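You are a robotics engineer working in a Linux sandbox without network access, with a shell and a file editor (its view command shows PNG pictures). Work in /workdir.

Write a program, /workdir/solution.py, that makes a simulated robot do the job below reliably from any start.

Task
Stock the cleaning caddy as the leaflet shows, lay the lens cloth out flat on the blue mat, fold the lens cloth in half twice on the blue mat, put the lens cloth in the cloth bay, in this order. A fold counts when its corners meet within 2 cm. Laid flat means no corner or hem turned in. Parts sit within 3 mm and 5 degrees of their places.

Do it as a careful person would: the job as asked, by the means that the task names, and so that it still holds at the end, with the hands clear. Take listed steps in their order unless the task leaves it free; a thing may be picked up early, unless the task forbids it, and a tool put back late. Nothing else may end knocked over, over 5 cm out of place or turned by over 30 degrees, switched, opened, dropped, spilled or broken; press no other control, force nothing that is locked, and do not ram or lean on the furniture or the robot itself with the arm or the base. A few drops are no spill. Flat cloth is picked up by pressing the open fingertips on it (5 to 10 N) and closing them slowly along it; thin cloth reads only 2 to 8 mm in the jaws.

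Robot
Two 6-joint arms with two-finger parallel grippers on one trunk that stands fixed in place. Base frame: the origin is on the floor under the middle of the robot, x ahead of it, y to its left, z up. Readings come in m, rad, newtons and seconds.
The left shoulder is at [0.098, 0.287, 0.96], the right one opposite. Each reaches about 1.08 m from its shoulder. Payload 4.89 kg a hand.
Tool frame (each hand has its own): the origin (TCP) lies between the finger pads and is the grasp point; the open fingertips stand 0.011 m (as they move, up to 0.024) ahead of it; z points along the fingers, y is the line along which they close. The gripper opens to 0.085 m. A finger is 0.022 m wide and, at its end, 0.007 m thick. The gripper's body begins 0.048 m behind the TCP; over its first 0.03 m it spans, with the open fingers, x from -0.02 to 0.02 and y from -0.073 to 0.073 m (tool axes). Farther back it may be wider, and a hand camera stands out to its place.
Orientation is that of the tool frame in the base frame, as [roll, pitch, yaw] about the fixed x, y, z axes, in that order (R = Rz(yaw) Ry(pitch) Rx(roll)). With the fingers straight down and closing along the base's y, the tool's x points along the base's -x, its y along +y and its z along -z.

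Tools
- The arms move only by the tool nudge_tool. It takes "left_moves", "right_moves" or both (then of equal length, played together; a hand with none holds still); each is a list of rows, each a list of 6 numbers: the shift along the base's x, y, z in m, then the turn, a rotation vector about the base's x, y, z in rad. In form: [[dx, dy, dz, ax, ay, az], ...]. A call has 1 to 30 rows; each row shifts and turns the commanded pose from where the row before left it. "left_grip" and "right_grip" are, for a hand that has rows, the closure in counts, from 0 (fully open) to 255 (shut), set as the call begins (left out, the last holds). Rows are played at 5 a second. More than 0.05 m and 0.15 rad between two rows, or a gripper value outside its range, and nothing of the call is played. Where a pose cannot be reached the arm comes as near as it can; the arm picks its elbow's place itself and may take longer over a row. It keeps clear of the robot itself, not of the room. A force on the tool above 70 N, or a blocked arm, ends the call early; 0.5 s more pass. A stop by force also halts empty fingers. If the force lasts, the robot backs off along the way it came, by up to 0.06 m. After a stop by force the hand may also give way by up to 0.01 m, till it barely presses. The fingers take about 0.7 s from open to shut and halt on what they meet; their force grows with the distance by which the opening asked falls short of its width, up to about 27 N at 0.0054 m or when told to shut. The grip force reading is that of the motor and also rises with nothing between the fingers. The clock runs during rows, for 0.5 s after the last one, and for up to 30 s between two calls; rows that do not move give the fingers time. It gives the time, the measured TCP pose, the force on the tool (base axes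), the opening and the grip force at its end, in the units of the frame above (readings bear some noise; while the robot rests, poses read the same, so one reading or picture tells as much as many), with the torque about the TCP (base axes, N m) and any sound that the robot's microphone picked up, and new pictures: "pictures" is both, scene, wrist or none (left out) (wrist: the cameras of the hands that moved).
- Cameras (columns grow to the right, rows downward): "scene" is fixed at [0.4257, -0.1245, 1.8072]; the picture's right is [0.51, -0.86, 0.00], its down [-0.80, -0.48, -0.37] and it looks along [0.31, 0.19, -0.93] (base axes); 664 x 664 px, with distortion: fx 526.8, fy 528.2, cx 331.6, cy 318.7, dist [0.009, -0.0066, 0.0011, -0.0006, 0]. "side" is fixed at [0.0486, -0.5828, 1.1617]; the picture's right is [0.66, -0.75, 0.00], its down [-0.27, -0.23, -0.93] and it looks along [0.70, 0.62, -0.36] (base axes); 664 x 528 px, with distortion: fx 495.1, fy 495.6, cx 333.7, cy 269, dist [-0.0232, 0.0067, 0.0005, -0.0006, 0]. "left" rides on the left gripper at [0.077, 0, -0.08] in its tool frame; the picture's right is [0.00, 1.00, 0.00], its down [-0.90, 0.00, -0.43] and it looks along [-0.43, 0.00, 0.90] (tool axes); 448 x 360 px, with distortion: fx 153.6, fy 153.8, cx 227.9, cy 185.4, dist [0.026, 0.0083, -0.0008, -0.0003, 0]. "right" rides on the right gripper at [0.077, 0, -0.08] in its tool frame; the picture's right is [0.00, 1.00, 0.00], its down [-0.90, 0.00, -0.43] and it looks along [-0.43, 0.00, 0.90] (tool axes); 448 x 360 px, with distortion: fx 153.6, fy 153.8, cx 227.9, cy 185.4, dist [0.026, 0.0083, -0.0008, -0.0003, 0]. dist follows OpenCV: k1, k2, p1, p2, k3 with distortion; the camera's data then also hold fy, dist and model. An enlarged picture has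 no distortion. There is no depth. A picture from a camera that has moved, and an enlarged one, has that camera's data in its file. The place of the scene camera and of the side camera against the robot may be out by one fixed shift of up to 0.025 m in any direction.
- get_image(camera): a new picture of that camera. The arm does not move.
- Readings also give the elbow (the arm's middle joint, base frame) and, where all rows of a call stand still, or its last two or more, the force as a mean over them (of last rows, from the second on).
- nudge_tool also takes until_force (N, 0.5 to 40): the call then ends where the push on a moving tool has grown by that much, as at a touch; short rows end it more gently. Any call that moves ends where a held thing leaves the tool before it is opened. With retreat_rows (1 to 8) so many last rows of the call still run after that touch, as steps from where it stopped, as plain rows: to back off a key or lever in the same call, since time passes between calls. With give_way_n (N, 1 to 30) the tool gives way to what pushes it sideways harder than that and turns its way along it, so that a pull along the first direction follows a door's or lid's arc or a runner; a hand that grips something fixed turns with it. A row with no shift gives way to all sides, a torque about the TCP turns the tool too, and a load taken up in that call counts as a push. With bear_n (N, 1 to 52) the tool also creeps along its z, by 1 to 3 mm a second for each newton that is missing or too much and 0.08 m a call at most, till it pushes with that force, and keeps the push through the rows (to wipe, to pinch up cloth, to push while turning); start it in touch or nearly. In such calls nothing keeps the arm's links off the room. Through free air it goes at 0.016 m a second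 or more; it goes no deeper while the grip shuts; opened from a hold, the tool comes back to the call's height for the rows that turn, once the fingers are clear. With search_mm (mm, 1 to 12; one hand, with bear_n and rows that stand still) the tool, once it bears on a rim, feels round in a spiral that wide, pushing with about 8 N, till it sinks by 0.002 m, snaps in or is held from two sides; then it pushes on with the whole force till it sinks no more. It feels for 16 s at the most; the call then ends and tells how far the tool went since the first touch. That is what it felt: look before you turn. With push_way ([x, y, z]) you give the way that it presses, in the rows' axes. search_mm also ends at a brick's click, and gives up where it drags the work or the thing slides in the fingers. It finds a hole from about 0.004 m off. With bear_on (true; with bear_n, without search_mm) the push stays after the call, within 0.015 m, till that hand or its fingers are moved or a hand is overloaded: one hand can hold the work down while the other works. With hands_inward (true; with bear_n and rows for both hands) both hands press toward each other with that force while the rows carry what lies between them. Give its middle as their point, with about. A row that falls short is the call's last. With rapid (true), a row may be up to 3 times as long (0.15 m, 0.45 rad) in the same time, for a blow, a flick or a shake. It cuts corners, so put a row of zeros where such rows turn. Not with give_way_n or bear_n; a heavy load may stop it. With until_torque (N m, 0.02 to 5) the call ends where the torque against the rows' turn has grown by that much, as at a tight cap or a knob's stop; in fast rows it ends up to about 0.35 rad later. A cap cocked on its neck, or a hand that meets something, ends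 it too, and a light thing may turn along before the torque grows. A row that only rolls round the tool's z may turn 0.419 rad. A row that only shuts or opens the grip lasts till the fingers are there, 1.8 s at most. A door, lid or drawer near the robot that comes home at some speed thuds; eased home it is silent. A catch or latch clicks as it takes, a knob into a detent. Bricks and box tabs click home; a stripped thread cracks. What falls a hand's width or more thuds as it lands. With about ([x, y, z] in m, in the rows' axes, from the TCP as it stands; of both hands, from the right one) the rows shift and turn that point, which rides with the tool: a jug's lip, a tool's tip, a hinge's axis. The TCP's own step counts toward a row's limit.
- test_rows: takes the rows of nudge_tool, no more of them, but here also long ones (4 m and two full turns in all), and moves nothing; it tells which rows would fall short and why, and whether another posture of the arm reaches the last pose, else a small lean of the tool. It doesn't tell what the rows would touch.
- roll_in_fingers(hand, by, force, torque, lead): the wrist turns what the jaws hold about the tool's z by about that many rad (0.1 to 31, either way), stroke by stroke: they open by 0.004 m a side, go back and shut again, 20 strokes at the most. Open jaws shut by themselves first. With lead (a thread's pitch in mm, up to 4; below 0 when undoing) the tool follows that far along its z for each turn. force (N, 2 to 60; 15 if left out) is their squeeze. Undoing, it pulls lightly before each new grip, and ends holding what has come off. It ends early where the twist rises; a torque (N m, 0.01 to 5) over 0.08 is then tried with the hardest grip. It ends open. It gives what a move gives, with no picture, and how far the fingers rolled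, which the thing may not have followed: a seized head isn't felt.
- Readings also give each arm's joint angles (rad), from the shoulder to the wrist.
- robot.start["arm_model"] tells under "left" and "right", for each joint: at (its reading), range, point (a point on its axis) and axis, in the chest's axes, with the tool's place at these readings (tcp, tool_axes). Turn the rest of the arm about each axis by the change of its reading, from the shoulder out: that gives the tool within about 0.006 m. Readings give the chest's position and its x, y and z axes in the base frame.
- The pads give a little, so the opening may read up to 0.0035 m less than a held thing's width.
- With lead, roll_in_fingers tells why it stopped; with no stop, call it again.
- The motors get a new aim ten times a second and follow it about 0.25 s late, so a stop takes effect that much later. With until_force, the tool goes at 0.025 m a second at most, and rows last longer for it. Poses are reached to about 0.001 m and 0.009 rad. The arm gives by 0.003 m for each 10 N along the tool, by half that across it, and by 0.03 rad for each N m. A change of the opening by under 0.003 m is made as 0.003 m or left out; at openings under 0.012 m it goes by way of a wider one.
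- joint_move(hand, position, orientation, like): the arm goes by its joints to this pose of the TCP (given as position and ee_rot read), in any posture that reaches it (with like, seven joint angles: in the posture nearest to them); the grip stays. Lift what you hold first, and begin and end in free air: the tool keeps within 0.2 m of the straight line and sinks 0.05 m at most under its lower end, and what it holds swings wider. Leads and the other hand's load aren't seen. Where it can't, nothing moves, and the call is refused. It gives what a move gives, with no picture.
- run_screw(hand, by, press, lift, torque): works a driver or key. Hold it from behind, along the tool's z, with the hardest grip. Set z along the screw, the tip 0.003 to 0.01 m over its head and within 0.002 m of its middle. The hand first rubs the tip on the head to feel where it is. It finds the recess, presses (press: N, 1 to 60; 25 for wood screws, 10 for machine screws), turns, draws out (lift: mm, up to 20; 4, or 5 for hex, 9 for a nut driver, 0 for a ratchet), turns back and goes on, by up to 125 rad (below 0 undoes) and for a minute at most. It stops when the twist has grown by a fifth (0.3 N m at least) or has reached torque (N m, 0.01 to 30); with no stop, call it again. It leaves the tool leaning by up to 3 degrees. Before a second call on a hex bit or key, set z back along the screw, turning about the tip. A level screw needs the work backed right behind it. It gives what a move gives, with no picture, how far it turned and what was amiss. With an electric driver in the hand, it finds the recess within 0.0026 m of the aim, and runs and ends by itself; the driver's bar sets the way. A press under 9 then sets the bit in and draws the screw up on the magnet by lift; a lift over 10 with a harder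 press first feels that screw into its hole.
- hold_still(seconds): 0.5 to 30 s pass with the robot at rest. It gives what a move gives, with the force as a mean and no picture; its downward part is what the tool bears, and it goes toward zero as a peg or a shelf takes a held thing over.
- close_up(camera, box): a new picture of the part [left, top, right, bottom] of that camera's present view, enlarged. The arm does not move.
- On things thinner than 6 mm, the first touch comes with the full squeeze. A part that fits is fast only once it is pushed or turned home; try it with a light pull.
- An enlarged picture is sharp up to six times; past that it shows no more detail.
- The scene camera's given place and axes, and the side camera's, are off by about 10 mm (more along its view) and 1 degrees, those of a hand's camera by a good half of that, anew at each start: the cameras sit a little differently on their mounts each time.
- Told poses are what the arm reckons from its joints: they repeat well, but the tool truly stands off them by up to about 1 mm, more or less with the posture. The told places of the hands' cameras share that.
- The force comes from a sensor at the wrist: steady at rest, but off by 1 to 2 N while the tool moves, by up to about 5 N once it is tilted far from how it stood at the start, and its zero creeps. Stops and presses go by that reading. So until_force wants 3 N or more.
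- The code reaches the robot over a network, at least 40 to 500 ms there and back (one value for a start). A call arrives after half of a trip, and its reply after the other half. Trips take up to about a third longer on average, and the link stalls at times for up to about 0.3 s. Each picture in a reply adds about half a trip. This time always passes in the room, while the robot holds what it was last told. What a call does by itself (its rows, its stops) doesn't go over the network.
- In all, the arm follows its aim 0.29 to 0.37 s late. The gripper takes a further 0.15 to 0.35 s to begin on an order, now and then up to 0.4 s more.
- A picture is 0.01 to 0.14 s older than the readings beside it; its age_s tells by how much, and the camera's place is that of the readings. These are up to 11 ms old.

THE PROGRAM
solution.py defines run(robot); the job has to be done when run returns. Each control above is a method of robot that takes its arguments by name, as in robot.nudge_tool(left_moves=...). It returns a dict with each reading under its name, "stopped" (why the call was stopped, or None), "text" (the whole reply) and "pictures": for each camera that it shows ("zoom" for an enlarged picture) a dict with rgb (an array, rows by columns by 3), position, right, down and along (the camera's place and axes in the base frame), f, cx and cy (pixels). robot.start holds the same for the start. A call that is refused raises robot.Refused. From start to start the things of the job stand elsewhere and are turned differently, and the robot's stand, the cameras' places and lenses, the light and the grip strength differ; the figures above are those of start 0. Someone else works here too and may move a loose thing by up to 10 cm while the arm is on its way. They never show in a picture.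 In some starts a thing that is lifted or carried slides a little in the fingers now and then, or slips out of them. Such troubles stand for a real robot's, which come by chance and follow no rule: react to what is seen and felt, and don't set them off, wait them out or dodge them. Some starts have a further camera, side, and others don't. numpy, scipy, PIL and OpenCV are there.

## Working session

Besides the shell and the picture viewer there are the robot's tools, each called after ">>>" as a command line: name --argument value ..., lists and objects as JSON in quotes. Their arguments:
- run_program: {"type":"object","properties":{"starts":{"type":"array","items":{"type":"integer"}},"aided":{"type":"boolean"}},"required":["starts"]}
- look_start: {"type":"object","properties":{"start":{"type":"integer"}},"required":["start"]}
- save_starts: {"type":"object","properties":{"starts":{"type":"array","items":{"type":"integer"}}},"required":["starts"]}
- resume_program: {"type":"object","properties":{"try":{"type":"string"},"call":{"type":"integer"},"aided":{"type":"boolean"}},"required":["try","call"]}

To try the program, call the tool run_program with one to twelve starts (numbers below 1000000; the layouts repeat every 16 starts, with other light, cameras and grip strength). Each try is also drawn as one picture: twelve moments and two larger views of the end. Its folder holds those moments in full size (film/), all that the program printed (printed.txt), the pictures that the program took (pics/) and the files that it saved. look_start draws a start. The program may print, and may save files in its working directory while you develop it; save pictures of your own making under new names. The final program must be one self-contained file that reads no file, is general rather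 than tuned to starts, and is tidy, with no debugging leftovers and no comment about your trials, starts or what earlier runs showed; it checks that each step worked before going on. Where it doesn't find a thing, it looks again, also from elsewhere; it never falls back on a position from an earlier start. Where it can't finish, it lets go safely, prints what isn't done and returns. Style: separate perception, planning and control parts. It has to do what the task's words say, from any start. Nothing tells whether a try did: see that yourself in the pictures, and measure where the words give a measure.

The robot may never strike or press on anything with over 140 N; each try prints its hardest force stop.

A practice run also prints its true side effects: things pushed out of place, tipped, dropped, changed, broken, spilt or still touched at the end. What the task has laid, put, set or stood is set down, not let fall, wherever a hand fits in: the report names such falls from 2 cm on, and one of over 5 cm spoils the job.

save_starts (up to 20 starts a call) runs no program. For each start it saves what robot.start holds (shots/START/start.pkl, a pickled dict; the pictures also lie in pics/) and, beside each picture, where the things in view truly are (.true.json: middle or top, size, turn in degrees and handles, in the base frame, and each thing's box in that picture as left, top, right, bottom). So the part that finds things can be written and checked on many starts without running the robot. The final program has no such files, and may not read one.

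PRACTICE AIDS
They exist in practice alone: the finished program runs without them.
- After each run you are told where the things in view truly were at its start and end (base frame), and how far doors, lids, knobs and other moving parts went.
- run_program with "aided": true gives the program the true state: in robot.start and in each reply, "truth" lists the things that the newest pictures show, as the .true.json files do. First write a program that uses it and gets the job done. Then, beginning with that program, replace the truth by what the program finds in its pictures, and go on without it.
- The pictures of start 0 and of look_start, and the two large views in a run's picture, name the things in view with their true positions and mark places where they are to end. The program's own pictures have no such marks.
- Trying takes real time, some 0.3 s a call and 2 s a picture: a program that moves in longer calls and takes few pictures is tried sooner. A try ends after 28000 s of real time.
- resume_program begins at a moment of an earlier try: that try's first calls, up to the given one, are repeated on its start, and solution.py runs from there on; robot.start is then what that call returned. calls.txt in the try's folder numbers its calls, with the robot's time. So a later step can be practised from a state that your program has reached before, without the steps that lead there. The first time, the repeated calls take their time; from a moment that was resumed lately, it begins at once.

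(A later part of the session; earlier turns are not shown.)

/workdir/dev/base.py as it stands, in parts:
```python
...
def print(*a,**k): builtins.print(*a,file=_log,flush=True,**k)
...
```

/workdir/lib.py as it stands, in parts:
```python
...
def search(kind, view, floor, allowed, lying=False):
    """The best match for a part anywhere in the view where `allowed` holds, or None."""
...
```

```bash
cd /workdir && cat src/n_stock.py src/g_caddy.py; cat dev/e18.py dev/e26.py
```

```text
# ---------------------------------------------------------------- planning: taking and placing the parts

HEADROOM = 0.018    # under a carried part


def hand_points(opening):
    """Points on the outside of a hand, in the tool frame."""
    tip, half = TIP - tip_setback(opening), opening / 2
    sections = np.array([(0.011, half + 0.008, tip), (0.011, half + 0.014, tip - 0.016), (0.014, half + 0.022, tip - 0.037),
                         (0.020, min(half + 0.04, 0.073), -0.035), (0.020, 0.060 + half * 0.3, -0.048), (0.040, 0.06, -0.08)])
    sections = np.vstack([sections, (sections[1:] + sections[:-1]) / 2])
    points = [section * (i, j, 1) for section in sections for i in (-1, 0, 1) for j in (-1, 1)]
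    points += [(x, y, tip) for x in (-0.011, 0.011) for y in (-half, half)]
    points += [(x, y, z) for x, z in ((-0.02, -0.048), (0.02, -0.048), (-0.04, -0.08), (0.045, -0.07)) for y in (-0.03, 0, 0.03)]
    points += [(x, y, -0.062) for x in (0.06, 0.08, 0.10) for y in (-0.025, 0, 0.025)]
    return np.vstack([points] + [circle(0, 0, radius, z, 10) for radius, z in ((0.045, -0.115), (0.05, -0.15), (0.06, -0.19))])


def hand_clearance(pose, opening, obstacles):
    points = pose.position + hand_points(opening) @ pose.axes.T
    return min((part.distance(points).min() for part in obstacles), default=1.0)


class Relief:
    """The height of all that lies and stands on the bench, on a grid. Each shape is the corners of a convex thing."""
    CELL = 0.004

    def __init__(self, mat, shapes):
        self.mat, self.origin = mat, mat[:2] - [0.5, 1.0]
        self.heights = np.full((250, 520), mat[3] - MAT_THICKNESS, np.float32)
        for points in sorted(shapes, key=lambda points: points[:, 2].max()):
            cv2.fillConvexPoly(self.heights, cv2.convexHull(self.cells(points)[:, ::-1].copy()), float(points[:, 2].max()))
        self.heights = cv2.dilate(self.heights, np.ones((3, 3)))

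    def cells(self, points):
        cells = np.rint((points[..., :2] - self.origin) / self.CELL).astype(np.int32)
        return np.clip(cells, 0, np.array(self.heights.shape, np.int32) - 1)

    def lack(self, points):
        """How far a set of points must rise to be clear of it all."""
        cells = self.cells(points)
        return (self.heights[cells[..., 0], cells[..., 1]] - points[..., 2]).max(axis=-1)

    def clears(self, hand, pose, opening):
        balls, radii = arm_balls(hand, pose)
        return max(self.lack(pose.position + hand_points(opening)[6:] @ pose.axes.T), self.lack(balls - np.outer(radii, UP)) + 0.015) < 0


def pitched(position, yaw, pitch):
    """A pose leant about the line along which the fingers close; above 0 the camera comes underneath."""
    return Pose(np.asarray(position, float), yaw, leaning(-heading(yaw), pitch))


def pitch_of(pose):
    return pose.lean @ leaning(-heading(pose.yaw), 1.0)


def holding(kind, foot, yaw, pitch):
    """The pose that holds an upright part with its foot at a point."""
    pose = pitched(foot + UP * (kind.grip_height + 0.010 + FINGER / 2 * abs(np.sin(pitch))), yaw, pitch)
    return pose.shifted(-(TIP - tip_setback(kind.grip_width) - 0.010) * pose.axes[:, 2])


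def standing_up(held, foot, yaw):
    """The pose in which a part, given in the tool frame, stands upright with its foot at a point."""
    pose = pitched(foot, yaw, np.arctan2(-held.axes[0, 2], -held.axes[2, 2]))
    return pose.shifted(-pose.axes @ held.foot)


@dataclass
class Transfer:
    grip: Pose
    width: float
    put_yaw: float = None   # None: the part is to be stood up on the bench first


def plan_transfer(hand, part, seat, obstacles):
    """The turns of the hand that take an upright part and set it down at a seat with the most room, or None."""
    kind, plans = part.kind, []

    def options(place, pitch, play):
        yaws = arm_bearing(hand, place.foot) + np.linspace(-2.8, 2.8, 41)
        if kind.length:
            yaws = [usable_yaw(hand, place.foot, bearing(place.axes[:, 1]) + half) for half in (0, np.pi)]
        poses = [holding(kind, place.foot, yaw, pitch) for yaw in yaws]
        return [(pose, hand_clearance(pose, kind.grip_width + 2 * play, obstacles)) for pose in poses
                if in_reach(hand, pose.raised(0.11))]

    for pitch in (0.0, 0.25, -0.25, 0.5, -0.5):
        if plans and abs(pitch) > 0.3:
            break
        for (take, room_a), (put, room_b) in product(options(part, pitch, 0.007), options(seat, pitch, 0.004)):
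            room = min(room_a, 0.015) + min(room_b, 0.012) + 3 * min(room_a, room_b, 0.004)
            effort = 0.0012 * (abs(put.yaw - take.yaw) + 0.5 * abs(put.yaw)) + 0.015 * abs(pitch)
            plans.append((room - effort, Transfer(take, kind.grip_width, put.yaw)))
    return max(plans, key=lambda plan: plan[0])[1] if plans else None


def plan_pick_up(hand, part, obstacles, relief):
    """A grip across a fallen part: leant toward its top, so that it can be stood up, or else from straight above."""
    kind, toward_top = part.kind, bearing(part.axes[:, 2])
    width = kind.length if kind.length and abs(part.axes[2, 0]) > 0.7 else 2 * kind.radius
    waist = part.foot + 0.45 * kind.height * part.axes[:, 2]
    floor = part.bottom
    for half, pitch in ((np.pi, 0.6), (0, -1.0), (np.pi, 0.0), (0, 0.0), (np.pi, 0.3), (np.pi, -0.3), (0, 0.3), (0, -0.3)):
        pose = pitched(waist, usable_yaw(hand, waist, toward_top + half), pitch)
        lowest = (pose.position + hand_points(width) @ pose.axes.T)[:, 2].min()
        away = UP - pose.axes[:, 2]
        pose = pose.shifted(away / away[2] * max(0.0, floor + 0.002 - lowest))
        if (in_reach(hand, pose.raised(0.12)) and hand_clearance(pose, width + 0.012, obstacles) > 0.002
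                and (abs(pitch) < 0.5 or relief.clears(hand, pose.raised(0.004), width + 0.012))):
            return Transfer(pose, width)
    return None


def plan_set_down(hand, held, now, spots, relief):
    """The pose that stands a held part on the nearest of some spots; if the grip forbids that, lays it there."""
    stands = abs(pitch_of(standing_up(held, now.position, 0.0))) < 1.25
    for spot in spots:
        if stands:
            yaws = sorted(arm_bearing(hand, spot) + np.linspace(-2.8, 2.8, 15), key=lambda yaw: abs(yaw - now.yaw))
            poses = [standing_up(held, spot, yaw) for yaw in yaws]
        else:
            part = held.carried(now)
            turning = bearing(arm_root(hand) - spot) - bearing(part.axes[:, 2])
            height = now.position[2] - part.bottom
            poses = [pitched(spot + UP * height, usable_yaw(hand, spot, now.yaw + turning + off), pitch_of(now))
                     for off in (0, 0.5, -0.5)]
        for pose in poses:
            if in_reach(hand, pose.raised(0.1)) and relief.clears(hand, pose.raised(0.004), 0.07):
                return pose
    return None


def cheapest_path(costs, first, last):
    """The cells of a grid that lead from one cell to another at the least cost."""
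    cells = np.arange(costs.size).reshape(costs.shape)
    pairs = ((cells[1:], cells[:-1], 1.0), (cells[:, 1:], cells[:, :-1], 1.0),
             (cells[1:, 1:], cells[:-1, :-1], 1.41), (cells[1:, :-1], cells[:-1, 1:], 1.41))
    graph = sum(csr_matrix((length * (costs.flat[a.ravel()] + costs.flat[b.ravel()]), (a.ravel(), b.ravel())), (costs.size,) * 2)
                for a, b, length in pairs)
    following = csgraph.dijkstra(graph, False, cells[tuple(last)], True)[1]
    path = [cells[tuple(first)]]
    while following[path[-1]] >= 0:
        path.append(following[path[-1]])
    return np.column_stack(np.unravel_index(path, costs.shape))


def carry_way(hand, held, width, start, goal, relief):
    """Poses from over one pose to over another. They lead round things where they can, and keep off the bench's edge."""
    load = np.vstack([hand_points(width), held.skin(0.012)[0][::3], held.ring(0, held.kind.radius)])

    def turned(share):
        return pitched(np.zeros(3), start.yaw + share * (goal.yaw - start.yaw),
                       pitch_of(start) + share * (pitch_of(goal) - pitch_of(start)))

    ends, cell = np.array([start.position, goal.position]) * [1, 1, 0], 0.01
    corner = ends.min(axis=0) - [0.12, 0.08, 0]
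    counts = (np.ptp(ends, axis=0)[:2] + [0.24, 0.16]) // cell + 1
    grid = corner + cell * np.stack(np.meshgrid(*map(np.arange, counts), [0], indexing="ij"), axis=-1)[:, :, 0]
    needs = np.max([relief.lack(grid[:, :, None] + load @ turned(share).axes.T) for share in (0, 0.5, 1)], axis=0)
    costs = (1 + 70 * (needs - needs.min()) + 900 * np.maximum(-0.1 - local(grid, relief.mat)[..., 0], 0) ** 2
             + 300 * np.maximum(norm((grid - arm_root(hand))[..., :2]) - 0.89, 0))
    cells = cheapest_path(costs, *np.rint((ends - corner)[:, :2] / cell).astype(int))
    path = uniform_filter1d(np.vstack([ends[[0, 0]], grid[tuple(cells.T)], ends[[1, 1]]]), 3, axis=0, mode="nearest")
    lengths = np.r_[0, np.cumsum(norm(np.diff(path, axis=0)))]
    turning = np.hypot(goal.yaw - start.yaw, pitch_of(goal) - pitch_of(start))
    shares = np.linspace(0, 1, 4 * int(max(lengths[-1] / 0.025, turning / 0.13)) + 5)
    poses = [turned(share).shifted([np.interp(share * lengths[-1], lengths, c) for c in path.T]) for share in shares]
    needs = maximum_filter1d([relief.lack(pose.position + load @ pose.axes.T) for pose in poses], 9)
    return [pose.raised(need + HEADROOM) for pose, need in zip(poses[::4], needs[::4])]


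# ---------------------------------------------------------------- planning: moving the caddy

CADDY_GRIPS = (     # place in the caddy's frame, turn of the hand against it, width, opening
    ((0.028, 0.040), 0.0, 0.0235, 0.038),
    ((0.0, -0.163), 0.0, 0.004, 0.026),
    ((0.098, -0.015), np.pi / 2, 0.004, 0.026),
    ((-0.098, -0.015), np.pi / 2, 0.004, 0.026),
)


def caddy_gap(pose, points):
    """How far the nearest of some points lies outside the caddy's footprint."""
    outside = abs(local(points, pose)[:, :2]) - np.array(CADDY) / 2
    return np.where(outside.max(axis=1) > 0, norm(np.maximum(outside, 0)), outside.max(axis=1)).min()


def stocking_place(mat, occupied):
    """A pose on the mat, wells toward the parts, where the left hand reaches them best."""
    best = None
    for x, y, yaw in product(np.arange(-0.11, 0.01, 0.02), np.arange(-0.14, 0.03, 0.02), np.arange(-0.1, 0.35, 0.1)):
        pose = np.array([*placed([x, y, 0], mat)[:2], mat[2] + yaw])
        if caddy_gap(pose, occupied) < 0.035 or local(placed(rectangle(0, 0, CADDY, 0), pose), mat)[:, 0].min() < -0.215:
            continue
        wells = placed([(*kind.well, 0) for kind in KINDS], pose)
        cost = max(0.86, norm(wells[:, :2] - arm_root("left")[:2]).max()) + 0.05 * abs(yaw) + 0.05 * abs(y + 0.03)
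        if best is None or cost < best[0]:
            best = cost, pose


def caddy_route(start, goal, mat):
    """Poses that take the caddy to a goal; a wide turn is made where there is room for it, beside the mat's middle."""
    turning = wrap(goal[2] - start[2])
    stops = [start, np.array([*goal[:2], start[2] + turning])]
    if abs(turning) > 0.5:
        x, y = local(at(start, 0), mat)[:2]
        spot = placed([np.clip(x, -0.06, 0.0), np.clip(y, -0.3, -0.17), 0], mat)[:2]
        stops[1:1] = [np.array([*spot, start[2]]), np.array([*spot, start[2] + turning])]
    return [a + (b - a) * share for a, b in zip(stops, stops[1:])
            for share in np.linspace(0, 1, int(max(norm((b - a)[:2]) / 0.03, abs(b[2] - a[2]) / 0.12)) + 2)[1:]]


def plan_drag(hand, caddy, route, filled, obstacles):
    """The grip on the caddy that follows most of the route with the least twist on the fingers.

    Gives the hand's poses from the grip on, the width held and the opening, or None.
    """
    plans = []
    for (spot, twist, width, opening), half in product(CADDY_GRIPS, (0, np.pi)):
        tip = caddy.point(*spot, 0.020)
        first = tips_at(hand, tip, usable_yaw(hand, tip, caddy.pose[2] + twist + half), level=True)
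        if not in_reach(hand, first) or hand_clearance(first, opening, obstacles) < 0.004 or (width > 0.01) == bool(filled):
            continue
        poses = [first]
        for pose in route:
            turned = about_z(pose[2] - caddy.pose[2])
            step = Pose(placed(local(first.position, caddy.pose), pose), first.yaw + pose[2] - caddy.pose[2], turned @ first.lean)
            if not in_reach(hand, step):
                break
            poses.append(step)
        way = local(at(route[-1], 0), caddy.pose)
        lever = np.array([-spot[0], 0.055 - spot[1], 0])
        twisting = abs(np.cross(lever, unit(way))[2]) + norm(lever) * min(1.0, abs(route[-1][2] - caddy.pose[2]))
        plans.append((len(poses) / len(route) - 2 * twisting - 0.01 * abs(first.yaw), poses, width, opening))
    return max(plans, key=lambda plan: plan[0])[1:] if plans else None


# ---------------------------------------------------------------- perception: the caddy

@dataclass
class Caddy:
    pose: np.ndarray    # x, y, yaw
    top: float
    score: float = 0.0

    def point(self, x, y, depth=0.0):
        return placed([x, y, -depth], self.pose, self.top)

    def seated(self, kind):
        return Part(kind, self.point(*kind.well, WELL_DEPTH), about_z(self.pose[2]))


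def caddy_outline(step, filled=()):
    """Points and directions of the edges on the caddy's top, in its own frame."""
    shapes = [rectangle(0, 0, CADDY, 0), rectangle(0, BAY_MIDDLE, BAY, 0)]
    pieces = [along_outline(shape, 2 * step) for shape in shapes]
    for kind in KINDS:
        if kind in filled:
            continue
        if kind.length:
            rim = rectangle(*kind.well, (2 * kind.radius + 0.002, kind.length + 0.002), -0.001)
        else:
            rim = circle(*kind.well, kind.radius + 0.0012, -0.001, int(2 * np.pi * kind.radius / step))
        pieces.append(along_outline(rim, step))
    return np.vstack([points for points, _ in pieces]), np.vstack([directions for _, directions in pieces])


def fit_caddy(guess, view, reach, filled=()):
    """The caddy near a guess, by the edges on its top."""
    points, directions = caddy_outline(0.005, filled)
    caddy = guess
    for motions, reaches in (([0, 1, 5], [reach, reach, 7 * reach]), ([0, 1, 5, 2], [0.0015, 0.0015, 0.01, 0.0007])):
        twist, score = align(view, placed(points, caddy.pose, caddy.top), directions @ about_z(caddy.pose[2]).T,
                             caddy.point(0, 0), np.eye(6)[motions], reaches)
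        caddy = Caddy(caddy.pose + twist[[0, 1, 5]], caddy.top + twist[2], score)
    return caddy


def search_caddy(view, middle, span, top, filled=()):
    """The best match for the caddy with its middle within `span` (x, y) of a point."""
    cell, margin, turns = 0.002, 0.2, 12
    xs, ys = (middle[k] + np.arange(-span[k] - margin, span[k] + margin, cell) for k in (0, 1))
    pixels = view.pixel(np.stack(np.meshgrid(xs, ys, [top], indexing="ij"), axis=-1)[:, :, 0])
    plan = cv2.GaussianBlur(np.log(view.sample(pixels).mean(axis=-1) + 20), (0, 0), 0.7)
    along_x, along_y = np.gradient(plan)
    steps = []
    for angle in np.arange(turns) * np.pi / turns:
        across = abs(along_y * np.cos(angle) - along_x * np.sin(angle))
        along = abs(along_x * np.cos(angle) + along_y * np.sin(angle))
        step = np.tanh(np.maximum(across - 2 * along, 0) / 0.04) * view.shows(pixels)
        steps.append(np.ascontiguousarray(cv2.dilate(step.astype(np.float32), np.ones((4, 4)))[::2, ::2]))
    points, directions = caddy_outline(0.012, filled)
    edge = int(margin / cell / 2)
    rows, columns = np.array(steps[0].shape) - 2 * edge
    guesses = []
    for yaw in np.arange(0, 2 * np.pi, np.pi / 45):
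        cells = np.rint(placed(points, (0, 0, yaw))[:, :2] / cell / 2).astype(int) + edge
        kinds = np.rint((np.arctan2(directions[:, 1], directions[:, 0]) + yaw) / np.pi * turns).astype(int) % turns
        votes = sum(steps[k][i:i + rows, j:j + columns] for k, (i, j) in zip(kinds, cells))
        i, j = np.unravel_index(votes.argmax(), votes.shape)
        guesses.append(Caddy(np.array([xs[2 * (i + edge)], ys[2 * (j + edge)], wrap(yaw)]), top, votes[i, j]))
    guesses.sort(key=lambda caddy: -caddy.score)
    return max((fit_caddy(guess, view, 0.007, filled) for guess in guesses[:4]), key=lambda caddy: caddy.score)

def run(robot):
    robot=Spy(robot); body=Body(robot); bench=Bench(body); n=int(os.getcwd().split('start')[-1]); rng=np.random.default_rng(n)
    try:
        bench.measure(); log(bench.mat,TRUTH['blue mat']['top'])
        if n<16: stock_caddy(body,bench)
        else:
            bench.look_for_caddy(); bench.look_for_heap(); bench.look_for_parts()
            occupied = np.vstack([bench.heap] + [part.ring(0, part.kind.radius) for part in bench.loose.values()])
            kind=KINDS[n%7]; g,_=take_part(body,bench,kind); R=bench.relief(); now=body.pose('left')
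            spot=[s for s in bench.free_spots(now.position,R) if s[0]>bench.mat[0]-0.06 and s[1]>bench.mat[1]+0.1][0]
            body.move({'left':[now.raised(0.11)]}); yaw=rng.uniform(-1.5,1.5)
            p=pitched(spot+UP*0.16,yaw,-0.85); body.move({'left':[p]},rest=1); g.holds()
            body.move({'left':[p.raised(spot[2]+0.003-g.held.carried(p).bottom)]},step=0.02); body.jaws({'left':0.075}); body.move({'left':[p]})
            bench.fallen.add(kind); bench.look_for_parts(); log('LAID',TRUTH[kind.name])
            occupied = np.vstack([bench.heap] + [points for part in bench.loose.values() for _,points in part.pieces()])
            move_caddy(body, bench, stocking_place(bench.mat, occupied), 0.02)
            stock_part(body,bench,kind)
    except Trouble as e: log('TROUBLE',e)
    finally: dump(bench)
BASE=dict(corner={'left':(0.019,0.003,0.0016),'right':(0.012,0.006,0.001)},bias={'left':0.005,'right':0.002},w1=0.05,t1=0.0,drag1=0.04,
  shift2=0.0,skew2=0.0,far_in=0.016,splay_o=0.0,w2=0.04,t2=0.4,drag2=0.02,th=0.8,ins=0.02,w3=0.035,end3=0.055,t3=0.3)
VAR={14:dict(),30:dict(t1=0.6,far_in=0.011),46:dict(w1=0.04,splay_o=0.3,far_in=0.013,t2=0.7),62:dict(w1=0.035,t1=0.6,w2=0.032,drag2=0.05),
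     1:dict(drag1=0.0,w2=0.032,splay_o=0.3,far_in=0.013),17:dict(t1=0.6,drag1=0.07,far_in=0.011,t2=0.7,t3=0),2:dict(w1=0.04,drag2=0.05,t2=0,th=0.6),18:dict(w1=0.035,t1=0.3,w2=0.035,far_in=0.011,splay_o=0.3,th=0.95,w3=0.03),
     12:dict(again=1,w1=0.04),28:dict(again=1,t1=0.6),11:dict(skip=1),5:dict(skip=1,w1=0.04)}
def run(robot):
    b,bench,n=setup(robot); PAR.update(BASE); PAR.update(VAR[n]); log(VAR[n])
    try:
        bench.measure(); bench.look_for_caddy()
        move_caddy(b, bench, np.array([*bench.point(-0.04, -0.4)[:2], bench.mat[2] - np.pi / 2]), 0.025)
        def limit(v):
            if CLOCK[0]>420: raise Trouble('time')
        Spy.limit=staticmethod(limit)
        fold_twice(bench); put_away(bench)
    except Trouble as e: log('TROUBLE',e)
    finally: dump(bench)
```

```bash
cd /workdir && for n in 1 17 33 49 14 30 46 2 18; do echo "== $n"; head -1 runs/039_start$n/log.txt; grep -E '^GAP (f2|hang|x)|^PINCH| f2 | x ' runs/039_start$n/log.txt | tail -12; done 2>&1 | cut -c1-190; ls runs/039_start30 | head -50
```

```text
== 1
({}, [{}, {'drag3': 0.025}])
[44 63] x spread 0.313 open 0.35 chords [0.038 0.231 0.247 0.23 ] size [0.225 0.248] folds 1415 flat False
PINCH [0.0019] Al[11  9 -9]
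PINCH [0.0019] Br[  2   0 -10]
PINCH [0.0023, 0.0023] Dl[ 0 17 -2] Cr[ -1 -16  -2]
PINCH [0.0023, 0.0023] Al[22  2 -6] Dr[-23   1   1]
PINCH [0.0023, 0.0023] Dl[-18   1  -5] Cr[11 -2 -1]
PINCH [0.0023, 0.0019] Cl[-21  -1   3] Br[13 -2 -3]
PINCH [0.0023, 0.0023] Bl[-26   2  -1] Ar[16 -3 -2]
== 17
({'x1': 0.134}, [{'drag3': 0.025}, {}])
PINCH [0.0024, 0.0036] Ar[  8 -17  -6] Dr[-13 -11   8]
PINCH [0.0024, 0.0036] Ar[ -5 -17  -8] Br[ 31  -8 -17] Cr[ 29 -25 -15] Dr[  1 -11  15]
[129 236] f2 spread 0.246 open 0.27 chords [0.132 0.147 0.139 0.162] size [0.149 0.165] folds 869 flat False
GAP f2   rel B: C ( -2 -17   0) D (  6  -5  17) A (-14 -11  29) zB 1 max xy 21 xyz 34
PINCH [0.0041, 0.0036]
GAP hang rel B: C ( 12 -23  14) D ( 31 -32  25) A ( 38 -45  40) zB 56 max xy 59 xyz 71
[147 268] f2 spread 0.237 open 0.27 chords [0.143 0.141 0.119 0.16 ] size [0.148 0.163] folds 1170 flat False
GAP f2   rel B: C ( -8 -13   9) D (-24 -32   8) A (-35 -42  21) zB 1 max xy 55 xyz 59
PINCH [0.0056, 0.008]
GAP hang rel B: C (  5   1   4) D ( 26 -35  25) A ( 31 -56  51) zB 61 max xy 64 xyz 82
[165 300] f2 spread 0.238 open 0.28 chords [0.148 0.129 0.119 0.159] size [0.155 0.171] folds 932 flat False
GAP f2   rel B: C ( -2  11   5) D (-25 -33   9) A (-46 -53  12) zB 1 max xy 78 xyz 78
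== 33
({'h2': 0.012}, [{'drag3': 0.025, 't3': 0.7, 'ins': 0.012}, {'drag3': 0.0, 't3': 0.7, 'ins': 0.03, 'w3': 0.04}])
[44 70] x spread 0.312 open 0.35 chords [0.039 0.231 0.248 0.228] size [0.226 0.248] folds 1116 flat False
PINCH [0.002] Al[  8   9 -10]
PINCH [0.0012] Br[  0   2 -14]
PINCH [0.002] Br[ -9 -12  -5]
PINCH [0.0024, 0.0024] Dl[-3 16 -1] Cr[  2 -16  -1]
== 49
({'rel2': 0.03, 't2': 0.0}, [{'drag3': 0.0, 't3': 0.7, 'ins': 0.03, 'w3': 0.04}, {'drag3': 0.025, 't3': 0.7, 'ins': 0.012}])
PINCH [0.0029, 0.0025] Ar[-18 -13  11] Dr[-18 -21  13]
PINCH [0.0029, 0.0025] Ar[ -2 -13  22] Br[ 24  -4 -15] Cr[ 23 -21  -8] Dr[ -2 -21  21]
[147 268] f2 spread 0.253 open 0.27 chords [0.146 0.141 0.141 0.163] size [0.148 0.166] folds 587 flat False
GAP f2   rel B: C ( -1 -17   6) D (  9 -14  15) A (  8  -8  17) zB 1 max xy 17 xyz 22
PINCH [0.0061, 0.0055]
GAP hang rel B: C (  3 -21   8) D ( 13 -10  -1) A ( 16  -7   4) zB 90 max xy 21 xyz 23
[165 305] f2 spread 0.235 open 0.26 chords [0.133 0.141 0.132 0.162] size [0.139 0.165] folds 407 flat False
GAP f2   rel B: C ( -9 -19   6) D (  2  -8  10) A ( -2  -6  15) zB 2 max xy 21 xyz 22
PINCH [0.004, 0.0055]
GAP hang rel B: C ( 12 -41  27) D ( 20 -33  23) A ( 26 -34  30) zB 64 max xy 43 xyz 52
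[183 338] f2 spread 0.246 open 0.28 chords [0.13  0.158 0.125 0.161] size [0.153 0.165] folds 602 flat False
GAP f2   rel B: C (-23 -36  -3) D (-20 -32   0) A (-25 -32   5) zB 10 max xy 43 xyz 43
== 14
({'x1': 0.141, 'reach2': 0.008}, [{'drag3': 0.025}, {'drag3': 0.025, 't3': 0.7, 'ins': 0.012}])
PINCH [0.0026] Al[9 7 7]
PINCH [0.0019] Br[1 0 4]
PINCH [0.0026, 0.0026] Dl[ 0 15 -1] Cr[ -1 -15  -1]
PINCH [0.0026, 0.0026] Al[17  1  2] Dr[-20   0  -3]
PINCH [0.0026, 0.0019] Al[ 0 20  0] Dr[-1 -4  6]
PINCH [0.0013]
[172 293] f2 spread 0.141 open 0.2 chords [0.125 0.083 0.07  0.158] size [0.113 0.165] folds 1137 flat False
GAP f2   rel B: C (-46 -91   0) D (-56 -129   0) A (-58  -3   0) zB 1 max xy 141 xyz 141
[175 297] f2 spread 0.168 open 0.2 chords [0.124 0.087 0.124 0.121] size [0.143 0.145] folds 1644 flat False
GAP f2   rel B: C (-46 -91   0) D (-56 -129   0) A (-58  -3   0) zB 1 max xy 141 xyz 141
PINCH [0.0032] Cl[ 50  21 -20] Dl[ 46 -16 -20]
[188 328] x spread 0.347 open 0.39 chords [0.141 0.188 0.115 0.276] size [0.141 0.298] folds 2570 flat False
== 30
({'t2': 0.6}, [{}, {'drag3': 0.0, 't3': 0.7, 'ins': 0.03, 'w3': 0.04}])
PINCH [0.0025, 0.0027] Ar[-15 -13   9] Dr[-14 -16  10]
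PINCH [0.0025, 0.0027] Ar[  1 -16  16] Br[ 18 -13 -15] Cr[ 22 -22 -16] Dr[  1 -18  14]
[130 235] f2 spread 0.246 open 0.27 chords [0.143 0.144 0.132 0.163] size [0.148 0.166] folds 475 flat False
GAP f2   rel B: C (  3 -10   0) D ( 10  -2  10) A (  9  -1  14) zB 1 max xy 11 xyz 18
PINCH [0.0035, 0.0047]
GAP hang rel B: C (-12 -19  28) D ( 21  -9  22) A ( 25 -11  27) zB 59 max xy 38 xyz 38
[148 268] f2 spread 0.244 open 0.28 chords [0.144 0.125 0.148 0.157] size [0.151 0.16 ] folds 840 flat False
GAP f2   rel B: C (-36 -25   0) D (-15  -7   4) A (-15  -6   9) zB 9 max xy 44 xyz 44
PINCH [0.004, 0.0035]
GAP hang rel B: C (-18   1  21) D ( 20   0  13) A ( 21 -14  28) zB 64 max xy 42 xyz 42
[166 302] f2 spread 0.236 open 0.26 chords [0.134 0.124 0.149 0.158] size [0.152 0.159] folds 714 flat False
GAP f2   rel B: C (-32  -9  -7) D ( -9   2   1) A (-20 -17   9) zB 8 max xy 33 xyz 34
== 46
   [20 34] stopped: stopped in row 3 (left hand): the held thing left the tool; the commanded pose is now the measured o
PINCH [0.0022] Br[0 0 2]
PINCH [0.0025, 0.0025] Dl[ 0 12  1] Cr[ -1 -14   8]
PINCH [0.0029, 0.0025] Ar[-18 -16  11] Dr[-16 -21  10]
PINCH [0.0029, 0.0025] Ar[  2 -15  21] Br[ 21 -10 -15] Cr[ 22 -16  -8] Dr[  2 -19  16]
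[130 266] f2 spread 0.250 open 0.28 chords [0.147 0.139 0.14  0.162] size [0.149 0.164] folds 373 flat False
GAP f2   rel B: C (  3  -8   6) D ( 10  -8  13) A ( 12  -5  18) zB 1 max xy 13 xyz 22
PINCH [0.0061, 0.0119]
GAP hang rel B: C (  3  -9  -2) D ( 21   4  10) A ( 35  -9  14) zB 60 max xy 36 xyz 39
[148 304] f2 spread 0.254 open 0.27 chords [0.143 0.148 0.147 0.158] size [0.154 0.162] folds 1412 flat False
GAP f2   rel B: C (  1 -11   6) D ( -6   9   5) A ( -7  -8  11) zB 2 max xy 21 xyz 21
PINCH [0.0036, 0.005]
GAP hang rel B: C (  7  -6  -4) D ( 12  -8  23) A ( 21 -27  35) zB 50 max xy 34 xyz 49
== 2
({}, [{'drag3': 0.025}, {'drag3': 0.0, 't3': 0.7, 'ins': 0.03, 'w3': 0.04}])
[40 53] x spread 0.315 open 0.35 chords [0.035 0.231 0.249 0.234] size [0.225 0.249] folds 1297 flat False
PINCH [0.0023] Al[7 6 7]
PINCH [0.0021] Br[-2  0  1]
PINCH [0.0023, 0.0021] Dl[ 0 15  1] Cr[  0 -17   2]
PINCH [0.0023, 0.0023] Cl[-19   1   6] Br[ 3 -1 -1]
PINCH [0.0023, 0.0021] Cl[-1 15  1] Br[-1 -2  8]
PINCH [0.0021]
[167 293] x spread 0.422 open 0.46 chords [0.137 0.274 0.181 0.172] size [0.163 0.311] folds 980 flat False
PINCH [0.0021] Al[ -5 -19   2] Bl[-41 -10 -18]
[181 319] x spread 0.372 open 0.41 chords [0.133 0.277 0.117 0.222] size [0.128 0.378] folds 2257 flat False
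PINCH [0.0021] Cl[  0 -19   9]
== 18
({'h2': 0.012, 'rel2': 0.07}, [{'drag3': 0.0, 't3': 0.7, 'ins': 0.03, 'w3': 0.04}, {'drag3': 0.025}])
[40 52] x spread 0.311 open 0.35 chords [0.037 0.229 0.247 0.232] size [0.226 0.248] folds 1397 flat False
PINCH [0.002] Al[18  3 -6]
PINCH [0.002] Br[0 0 2]
PINCH [0.0023, 0.0023] Dl[ 2 18  0] Cr[ -1 -14   5]
PINCH [0.0023, 0.0023] Dl[ 1 17 -1] Cr[ -1 -16   6]
PINCH [0.0023, 0.0023] Cl[-19  -1   6] Br[ 4 -1 -3]
PINCH [0.0023, 0.0023] Cl[-1 23  3] Br[-1 -3  0]
PINCH [0.0]
PINCH [0.002]
calls.txt
film
film.png
log.txt
pics
printed.txt
solution.py
t10f2.png
t1x.png
t2r1.png
t3f1.png
t6f2.png
t8f2.png
views.pkl
w4f2o.png
w5f2R.png
w7f3R.png
w9f3R.png
```

```bash
cd /workdir && cat mg.py; python3 - <<'E'
import cv2,numpy as np,glob
fs=['runs/039_start49/'+f for f in sorted(__import__('os').listdir('runs/039_start49')) if f.endswith('png')]
print(fs)
def im(p,s=400): return cv2.resize(cv2.imread(p),(s,s))
a=[glob.glob('runs/039_start49/w*f3R.png'),glob.glob('runs/039_start49/t*f2.png')]
print(a)
import re
k=lambda p:int(re.search(r'/[wt](\d+)',p).group(1))
r1=[im(p) for p in sorted(a[1],key=k)[:2]]+[im(sorted(a[0],key=k)[0])]
b=[glob.glob('runs/039_start30/w*f3R.png'),glob.glob('runs/039_start30/t*f2.png')]
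r2=[im(p) for p in sorted(b[1],key=k)[:2]]+[im(sorted(b[0],key=k)[0])]
cv2.imwrite('v/a.png',np.vstack([np.hstack(r1),np.hstack(r2)]))
E
```

```text
#!/usr/bin/env python3
"""mg.py out size perrow pattern dirs... : grid"""
import sys,cv2,numpy as np,glob,re,os
out,H,per,pat=sys.argv[1],int(sys.argv[2]),int(sys.argv[3]),sys.argv[4]; ims=[]
for d in sys.argv[5:]:
  for d in sorted(glob.glob('runs/'+d+'*')):
    for f in sorted([f for f in glob.glob(d+'/[tw][0-9]*.png') if re.search(pat,os.path.basename(f))],key=lambda f:int(re.search(r'/[tw](\d+)',f)[1])):
        i=cv2.imread(f)
        if i.shape[1]>i.shape[0]: k=(i.shape[1]-i.shape[0])//2; i=i[:,k:k+i.shape[0]]
        i=cv2.resize(i,(H,H),interpolation=cv2.INTER_AREA); cv2.putText(i,d[5:].replace('_start','/')+' '+os.path.basename(f)[1:-4],(3,14),0,0.45,(255,0,255),1); ims.append(i)
ims+=[ims[0]*0]*(-len(ims)%per)
cv2.imwrite(out,np.vstack([np.hstack(ims[k:k+per]) for k in range(0,len(ims),per)]))
['runs/039_start49/film.png', 'runs/039_start49/t11f2.png', 'runs/039_start49/t1x.png', 'runs/039_start49/t2r1.png', 'runs/039_start49/t3r1.png', 'runs/039_start49/t4f1.png', 'runs/039_start49/t7f2.png', 'runs/039_start49/t9f2.png', 'runs/039_start49/w10f3R.png', 'runs/039_start49/w5f2o.png', 'runs/039_start49/w6f2R.png', 'runs/039_start49/w8f3R.png']
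[['runs/039_start49/w10f3R.png', 'runs/039_start49/w8f3R.png'], ['runs/039_start49/t9f2.png', 'runs/039_start49/t7f2.png', 'runs/039_start49/t11f2.png']]
```

View /workdir/v/a.png

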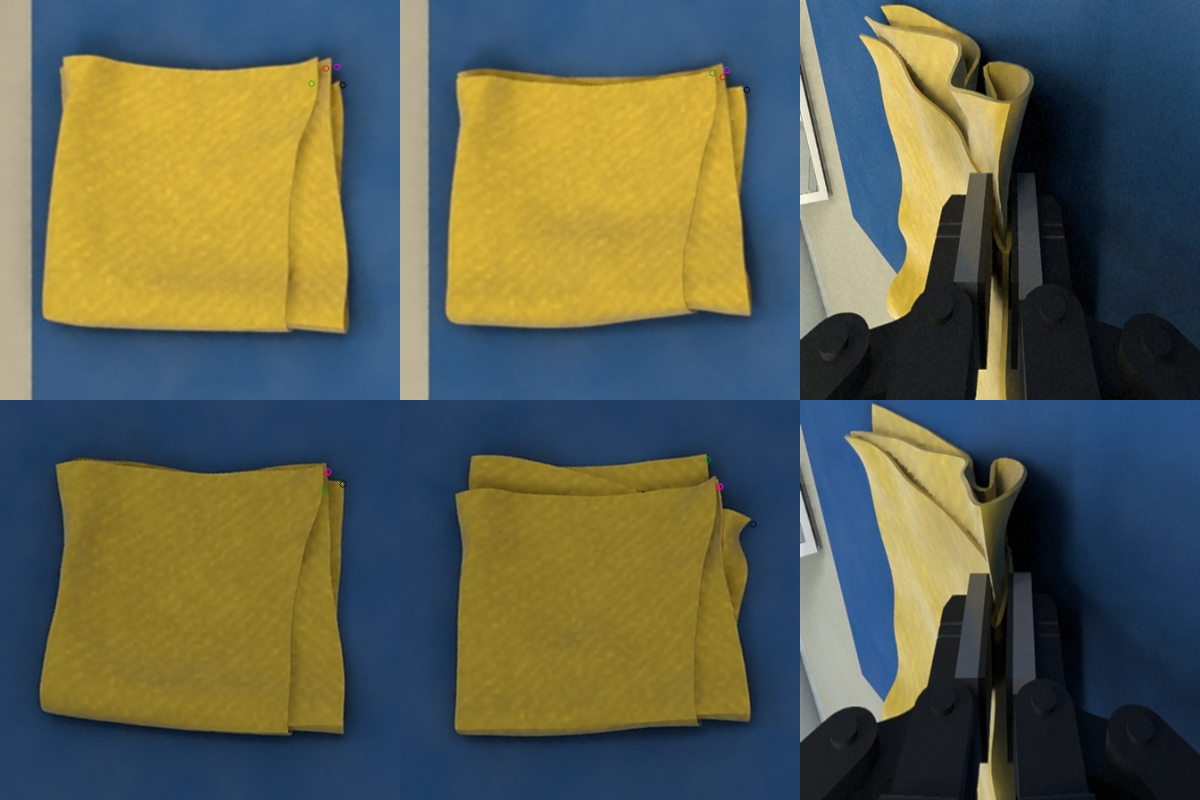

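```bash
cd /workdir && python3 mg.py v/a.png 330 4 '^t.*(r1|f1).png' 039_start30 039_start46 039_start49 039_start17; grep -E 'seen|GAP f1|overhang| r1 ' runs/039_start{30,46,49,17}/log.txt | cut -c1-200
```

```text
runs/039_start30/log.txt:[89 166] r1 spread 0.920 open 0.98 chords [0.296 0.276 0.292 0.293] size [0.301 0.312] folds 32 flat True
runs/039_start30/log.txt:GAP r1   D-A (-291   7 -13) C-B (-298 -10   0)
runs/039_start30/log.txt:   seen left A landed [-8. -7. -5.] err [3. 2. 5.]
runs/039_start30/log.txt:   seen right B landed [-7.  0.  5.] err [-3.  3. -5.]
runs/039_start30/log.txt:GAP f1   D-A (  5  -1   4) C-B (  1  -4  -2)
runs/039_start30/log.txt:   overhang [0.0129 0.0152] near err [[2.0, -1.0, 8.0], [-3.0, 0.0, 4.0]] far err [[-1.0, -5.0, -0.0], [-2.0, -1.0, 2.0]]
runs/039_start46/log.txt:[89 184] r1 spread 0.928 open 0.99 chords [0.298 0.28  0.29  0.294] size [0.301 0.313] folds 6 flat True
runs/039_start46/log.txt:GAP r1   D-A (-292   9 -14) C-B (-300  -7   1)
runs/039_start46/log.txt:   seen left A landed [-12.   6. -12.] err [ 4.  4. 12.]
runs/039_start46/log.txt:   seen right B landed [-9. 19.  7.] err [-5.  0. -7.]
runs/039_start46/log.txt:GAP f1   D-A (  7   1  11) C-B ( -1  -8   5)
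runs/039_start46/log.txt:   overhang [0.0177 0.0182] near err [[4.0, 1.0, 15.0], [-3.0, -0.0, 4.0]] far err [[-2.0, 2.0, -7.0], [-3.0, -6.0, -2.0]]
runs/039_start49/log.txt:[88 163] r1 spread 0.925 open 0.98 chords [0.299 0.272 0.293 0.294] size [0.301 0.314] folds 0 flat False
runs/039_start49/log.txt:GAP r1   D-A (-295  12  -7) C-B (-301  -9   1)
runs/039_start49/log.txt:[106 196] r1 spread 0.933 open 0.99 chords [0.293 0.297 0.282 0.296] size [0.302 0.307] folds 0 flat True
runs/039_start49/log.txt:GAP r1   D-A (-288  -8  -4) C-B (-296  -6   4)
runs/039_start49/log.txt:   seen left A landed [-15.   4. -15.] err [ 3.  4. 15.]
runs/039_start49/log.txt:   seen right B landed [-10.  14.   7.] err [-3. -1. -7.]
runs/039_start49/log.txt:GAP f1   D-A (  3  -2   8) C-B ( -5 -17  13)
runs/039_start49/log.txt:   overhang [0.0178 0.0196] near err [[3.0, -1.0, 15.0], [-0.0, 1.0, 7.0]] far err [[3.0, 5.0, -10.0], [-2.0, -12.0, 3.0]]
runs/039_start17/log.txt:[88 159] r1 spread 0.939 open 0.99 chords [0.295 0.295 0.296 0.291] size [0.297 0.318] folds 69 flat True
runs/039_start17/log.txt:GAP r1   D-A (-298 -17   0) C-B (-297 -13   1)
runs/039_start17/log.txt:   seen left A landed [-13.  -1. -17.] err [ 1.  7. 17.]
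runs/039_start17/log.txt:   seen right B landed [-9. 11. -0.] err [-4.  1.  0.]
runs/039_start17/log.txt:GAP f1   D-A ( -1   7  10) C-B ( -4 -11   2)
runs/039_start17/log.txt:   overhang [0.0216 0.0239] near err [[1.0, -5.0, 14.0], [-0.0, 2.0, 24.0]] far err [[-0.0, 2.0, 3.0], [-4.0, -9.0, 5.0]]
```

View /workdir/v/a.png

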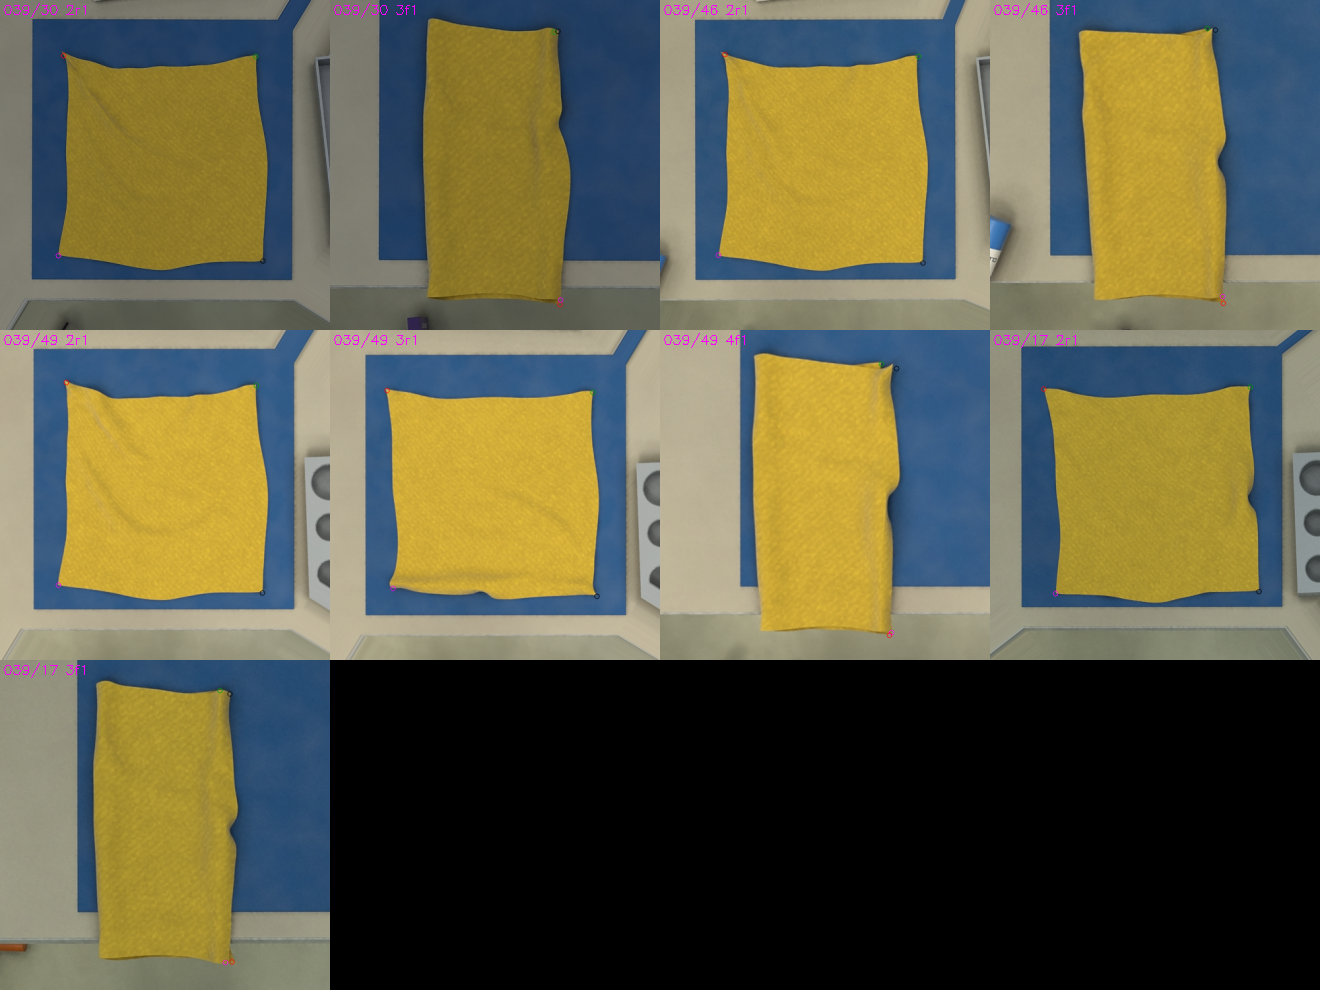

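```bash
cd /workdir && ls; ls /tmp/*.py; cat /tmp/dry.py; grep -l 'views.pkl' *.py /tmp/*.py dev/*.py | head; cat src/d_view.py | sed -n 1,80p
```

```text
build.sh
dev
fake.py
gaps.py
lib.py
log.txt
m.py
mg.py
mt.py
mw.py
pics
queue.txt
runs
shots
solution.py
src
src_c11
start0
v
/tmp/dry.py
/tmp/f.py
/tmp/g.py
/tmp/t1.py
/tmp/t2.py
import sys,os; sys.path.insert(0,'/workdir'); os.chdir('/tmp/dry_start1')
from fake import *
exec(open('/workdir/solution.py').read())
R='038_start1'; f=Fake(R); S=[v for v in f.V if v['camera']=='scene']; PAR.update(BASE)
b=Body(Spy(f)); bench=Bench(b); bench.mat=pickle.load(open(f'/workdir/runs/{R}/views.pkl','rb'))['mat']; b.mounts['scene'][:]=S[-1]['mount']
def getc(v): f.cur=v; return find_cloth(b.view('scene',bench.point(0,0),0.2),0.745)
f.cur=[v for v in S if v['call']<40][-1]; bench.edge=find_bench_edge(b.view('scene',bench.point(0,0),0.3),bench.mat); print('edge',bench.edge); bench.edge=-0.2203
cs=[(v,getc(v)) for v in S if v['truth'].get('lens cloth') and v['call']>40]
Cloth.unmoved=lambda *a:True
def show(tag):
    print(tag,f.t); 
    for p,R_ in f.trace: print('  ',np.round(p['left'],3),np.round(p['right'],3),np.round(R_['left'][:,2],2),np.round(R_['right'][:,2],2))
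    f.trace.clear()
v,c=[(v,c) for v,c in cs if c and c.spread>0.9][1]; f.cur=v; b.park(); fold_once(bench,c); b.park(); show('F1')
v,c=[(v,c) for v,c in cs if c and c.size[0]<0.18 and c.size[1]>0.26][-1]; f.cur=v; fold_again(bench,c); b.park(); show('F2')
v,c=[(v,c) for v,c in cs if c and c.size[1]<0.2][1]; f.cur=v; transfer(bench,c,{}); show('F3')
v,c=[(v,c) for v,c in cs if c and c.spread>0.9][1]; f.cur=v; lay_again(bench,c); b.park(); show('again')
v,c=cs[1]; f.cur=v; open_by_diagonal(bench,c); put_cloth_down(bench); b.park(); show('diag')
v,c=cs[1]; f.cur=v; open_by_flap(bench,c); b.park(); show('flap')
fake.py
solution.py
/tmp/dry.py
/tmp/t2.py
dev/cf.py
dev/dbg.py
dev/views.py

# ---------------------------------------------------------------- perception: pictures and edges

BENCH_COLOUR = np.array([168.0, 164.0, 145.0])
COLOURS = {     # ranges of brightness, redness and blueness against the bench, and the softness of their ends
    "red": ((-1.6, 0.2), (0.75, 2.0), (-0.3, 0.2), 0.3),
    "orange": ((-1.2, 0.2), (0.38, 0.8), (-1.2, -0.35), 0.2),
    "yellow": ((-1.2, 0.3), (0.0, 0.3), (-1.6, -0.45), 0.2),
    "green": ((-1.3, 0.1), (-1.0, -0.22), (-0.7, -0.12), 0.18),
    "blue": ((-1.2, 0.2), (-1.0, -0.22), (0.3, 0.9), 0.25),
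    "glass": ((-0.8, 0.5), (-0.4, 0.0), (0.15, 0.45), 0.12),
    "purple": ((-1.2, 0.2), (0.12, 0.45), (0.4, 1.0), 0.25),
    "white": ((0.06, 0.9), (-0.08, 0.05), (0.06, 0.16), 0.2),
    "metal": ((-1.0, 0.5), (-0.15, 0.15), (-0.15, 0.15), 0.2),
    "grey": ((-1.4, -0.45), (-0.08, 0.1), (-0.02, 0.16), 0.2),
    "black": ((-4.0, -1.1), (-0.2, 0.2), (-0.15, 0.25), 0.4),
}


@dataclass
class HandState:
    position: np.ndarray
    axes: np.ndarray
    opening: float


class View:
    """A picture with its camera. `mount` (shift and turn in the camera's axes) corrects the told pose."""

    def __init__(self, picture, mount, hand=None):
        self.rgb = np.asarray(picture["rgb"], np.float32)
        self.size = np.array(self.rgb.shape[1::-1])
        self.told_place = np.array(picture["position"], float)
        self.told_axes = np.column_stack([picture[key] for key in ("right", "down", "along")])
        self.focal = np.array([picture["f"], picture.get("fy", picture["f"])])
        self.centre = np.array([picture["cx"], picture["cy"]]) - 0.5
        self.dist = np.array(picture.get("dist", np.zeros(5)), float)
        self.mount, self.hand = mount, hand
        self.likeness, self.detail, self.steepness = map(cache, (self.likeness, self.detail, self.steepness))

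    @property
    def place(self):
        return self.told_place + self.told_axes @ self.mount[:3]

    @property
    def axes(self):
        return self.told_axes @ turn(self.mount[3:])

    def distort(self, xy):
        k1, k2, p1, p2, k3 = self.dist
        x, y = xy[..., 0], xy[..., 1]
        r2 = x * x + y * y
        gain = 1 + r2 * (k1 + r2 * (k2 + r2 * k3))
        return np.stack([x * gain + 2 * p1 * x * y + p2 * (r2 + 2 * x * x),
                         y * gain + p1 * (r2 + 2 * y * y) + 2 * p2 * x * y], axis=-1)

    def pixel(self, points):
        seen = (np.asarray(points, float) - self.place) @ self.axes
        xy = seen[..., :2] / np.maximum(seen[..., 2:], 1e-3)
        return (self.distort(xy) if self.dist.any() else xy) * self.focal + self.centre

    def on_plane(self, pixels, z):
        wanted = (np.asarray(pixels, float) - self.centre) / self.focal
        xy = wanted.copy()
        for _ in range(8 if self.dist.any() else 0):
            xy += 0.8 * (wanted - self.distort(xy))
        rays = np.concatenate([xy, np.ones_like(xy[..., :1])], axis=-1) @ self.axes.T
        return self.place + rays * ((z - self.place[2]) / rays[..., 2])[..., None]

    def scale(self, point):
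        """Pixels per metre at the point."""
        return self.focal[0] / ((np.asarray(point) - self.place) @ self.axes[:, 2])

    def shows(self, pixels, margin=2):
        return np.all((pixels > margin) & (pixels < self.size - 1 - margin), axis=-1)

    @cached_property
    def shades(self):
        """Brightness, redness and blueness against the bench, whose colour is the middle one of the pale pixels."""
        pixels = self.rgb[::4, ::4].reshape(-1, 3)
```

```bash
cd /workdir && cat dev/views.py; cat fake.py | head -60
```

```text
import sys; sys.path.insert(0,'/workdir')
from lib import *
import pickle
np.set_printoptions(precision=4,suppress=True,linewidth=170)
def load(run):
    d=pickle.load(open(f'/workdir/runs/{run}/views.pkl','rb')); out=[]
    for v in d['views']:
        w=View(v,v['mount'],v['hand'] and HandState(*v['hand'])); w.call=v['call']; w.camera=v['camera']; w.truth=v['truth']; out.append(w)
    return out,d['mat']
def sheet(ims,cols,name,h=300):
    ims=[cv2.resize(np.ascontiguousarray(i).astype(np.uint8),(int(h*1.25),h),interpolation=cv2.INTER_AREA) for i in ims]
    while len(ims)%cols: ims.append(ims[0]*0)
    cv2.imwrite('/workdir/v/'+name+'.png',np.vstack([np.hstack(ims[k:k+cols]) for k in range(0,len(ims),cols)])[:,:,::-1])
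"""kinematic dry run: from fake import *"""
import pickle,numpy as np,os
from scipy.spatial.transform import Rotation as R
class Fake:
    class Refused(Exception): pass
    def __init__(s,run):
        s.V=pickle.load(open(f'/workdir/runs/{run}/views.pkl','rb'))['views']; s.p={'left':np.array([.42,.5,1.05]),'right':np.array([.42,-.5,1.05])}
        s.R={h:np.diag([-1.,1,-1]) for h in s.p}; s.o={h:.085 for h in s.p}; s.t=0; s.cur=None; s.start=s.reply(); s.trace=[]
    def reply(s,**k):
        d=dict(clock=s.t,stopped=None,text='',**k)
        for h in s.p: d.update({h+'_position':s.p[h].tolist(),h+'_ee_rot':R.from_matrix(s.R[h]).as_euler('xyz').tolist(),h+'_opening':s.o[h],h+'_force':[0,0,0]})
        if s.cur: d['truth']=list(s.cur['truth'].values())
        return d
    def nudge_tool(s,**k):
        n=0
        for h in s.p:
            rows=k.get(h+'_moves') or []; n=max(n,len(rows)); assert len(rows)<=30; f=3 if k.get('rapid') else 1
            for r in rows:
                r=np.array(r); assert np.linalg.norm(r[:3])<=.05*f and np.linalg.norm(r[3:])<=.15*f+(0.27 if abs(r[3:5]).max()<1e-3 else 0),r
                s.p[h]=s.p[h]+r[:3]; s.R[h]=R.from_rotvec(r[3:]).as_matrix()@s.R[h]
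            if h+'_grip' in k: assert rows; s.o[h]=max(.0035,.085*(1-k[h+'_grip']/255))
        assert n; s.t+=n*.2+.8; s.trace.append((dict(s.p),dict(s.R))); return s.reply()
    def pic(s,camera):
        return s.cur if s.cur and s.cur['camera']==camera else next(v for v in s.V if v['camera']==camera)
    def get_image(s,camera): return s.reply(pictures={camera:s.pic(camera)})
    def close_up(s,camera,box): return s.reply(pictures={'zoom':s.pic(camera)})
```

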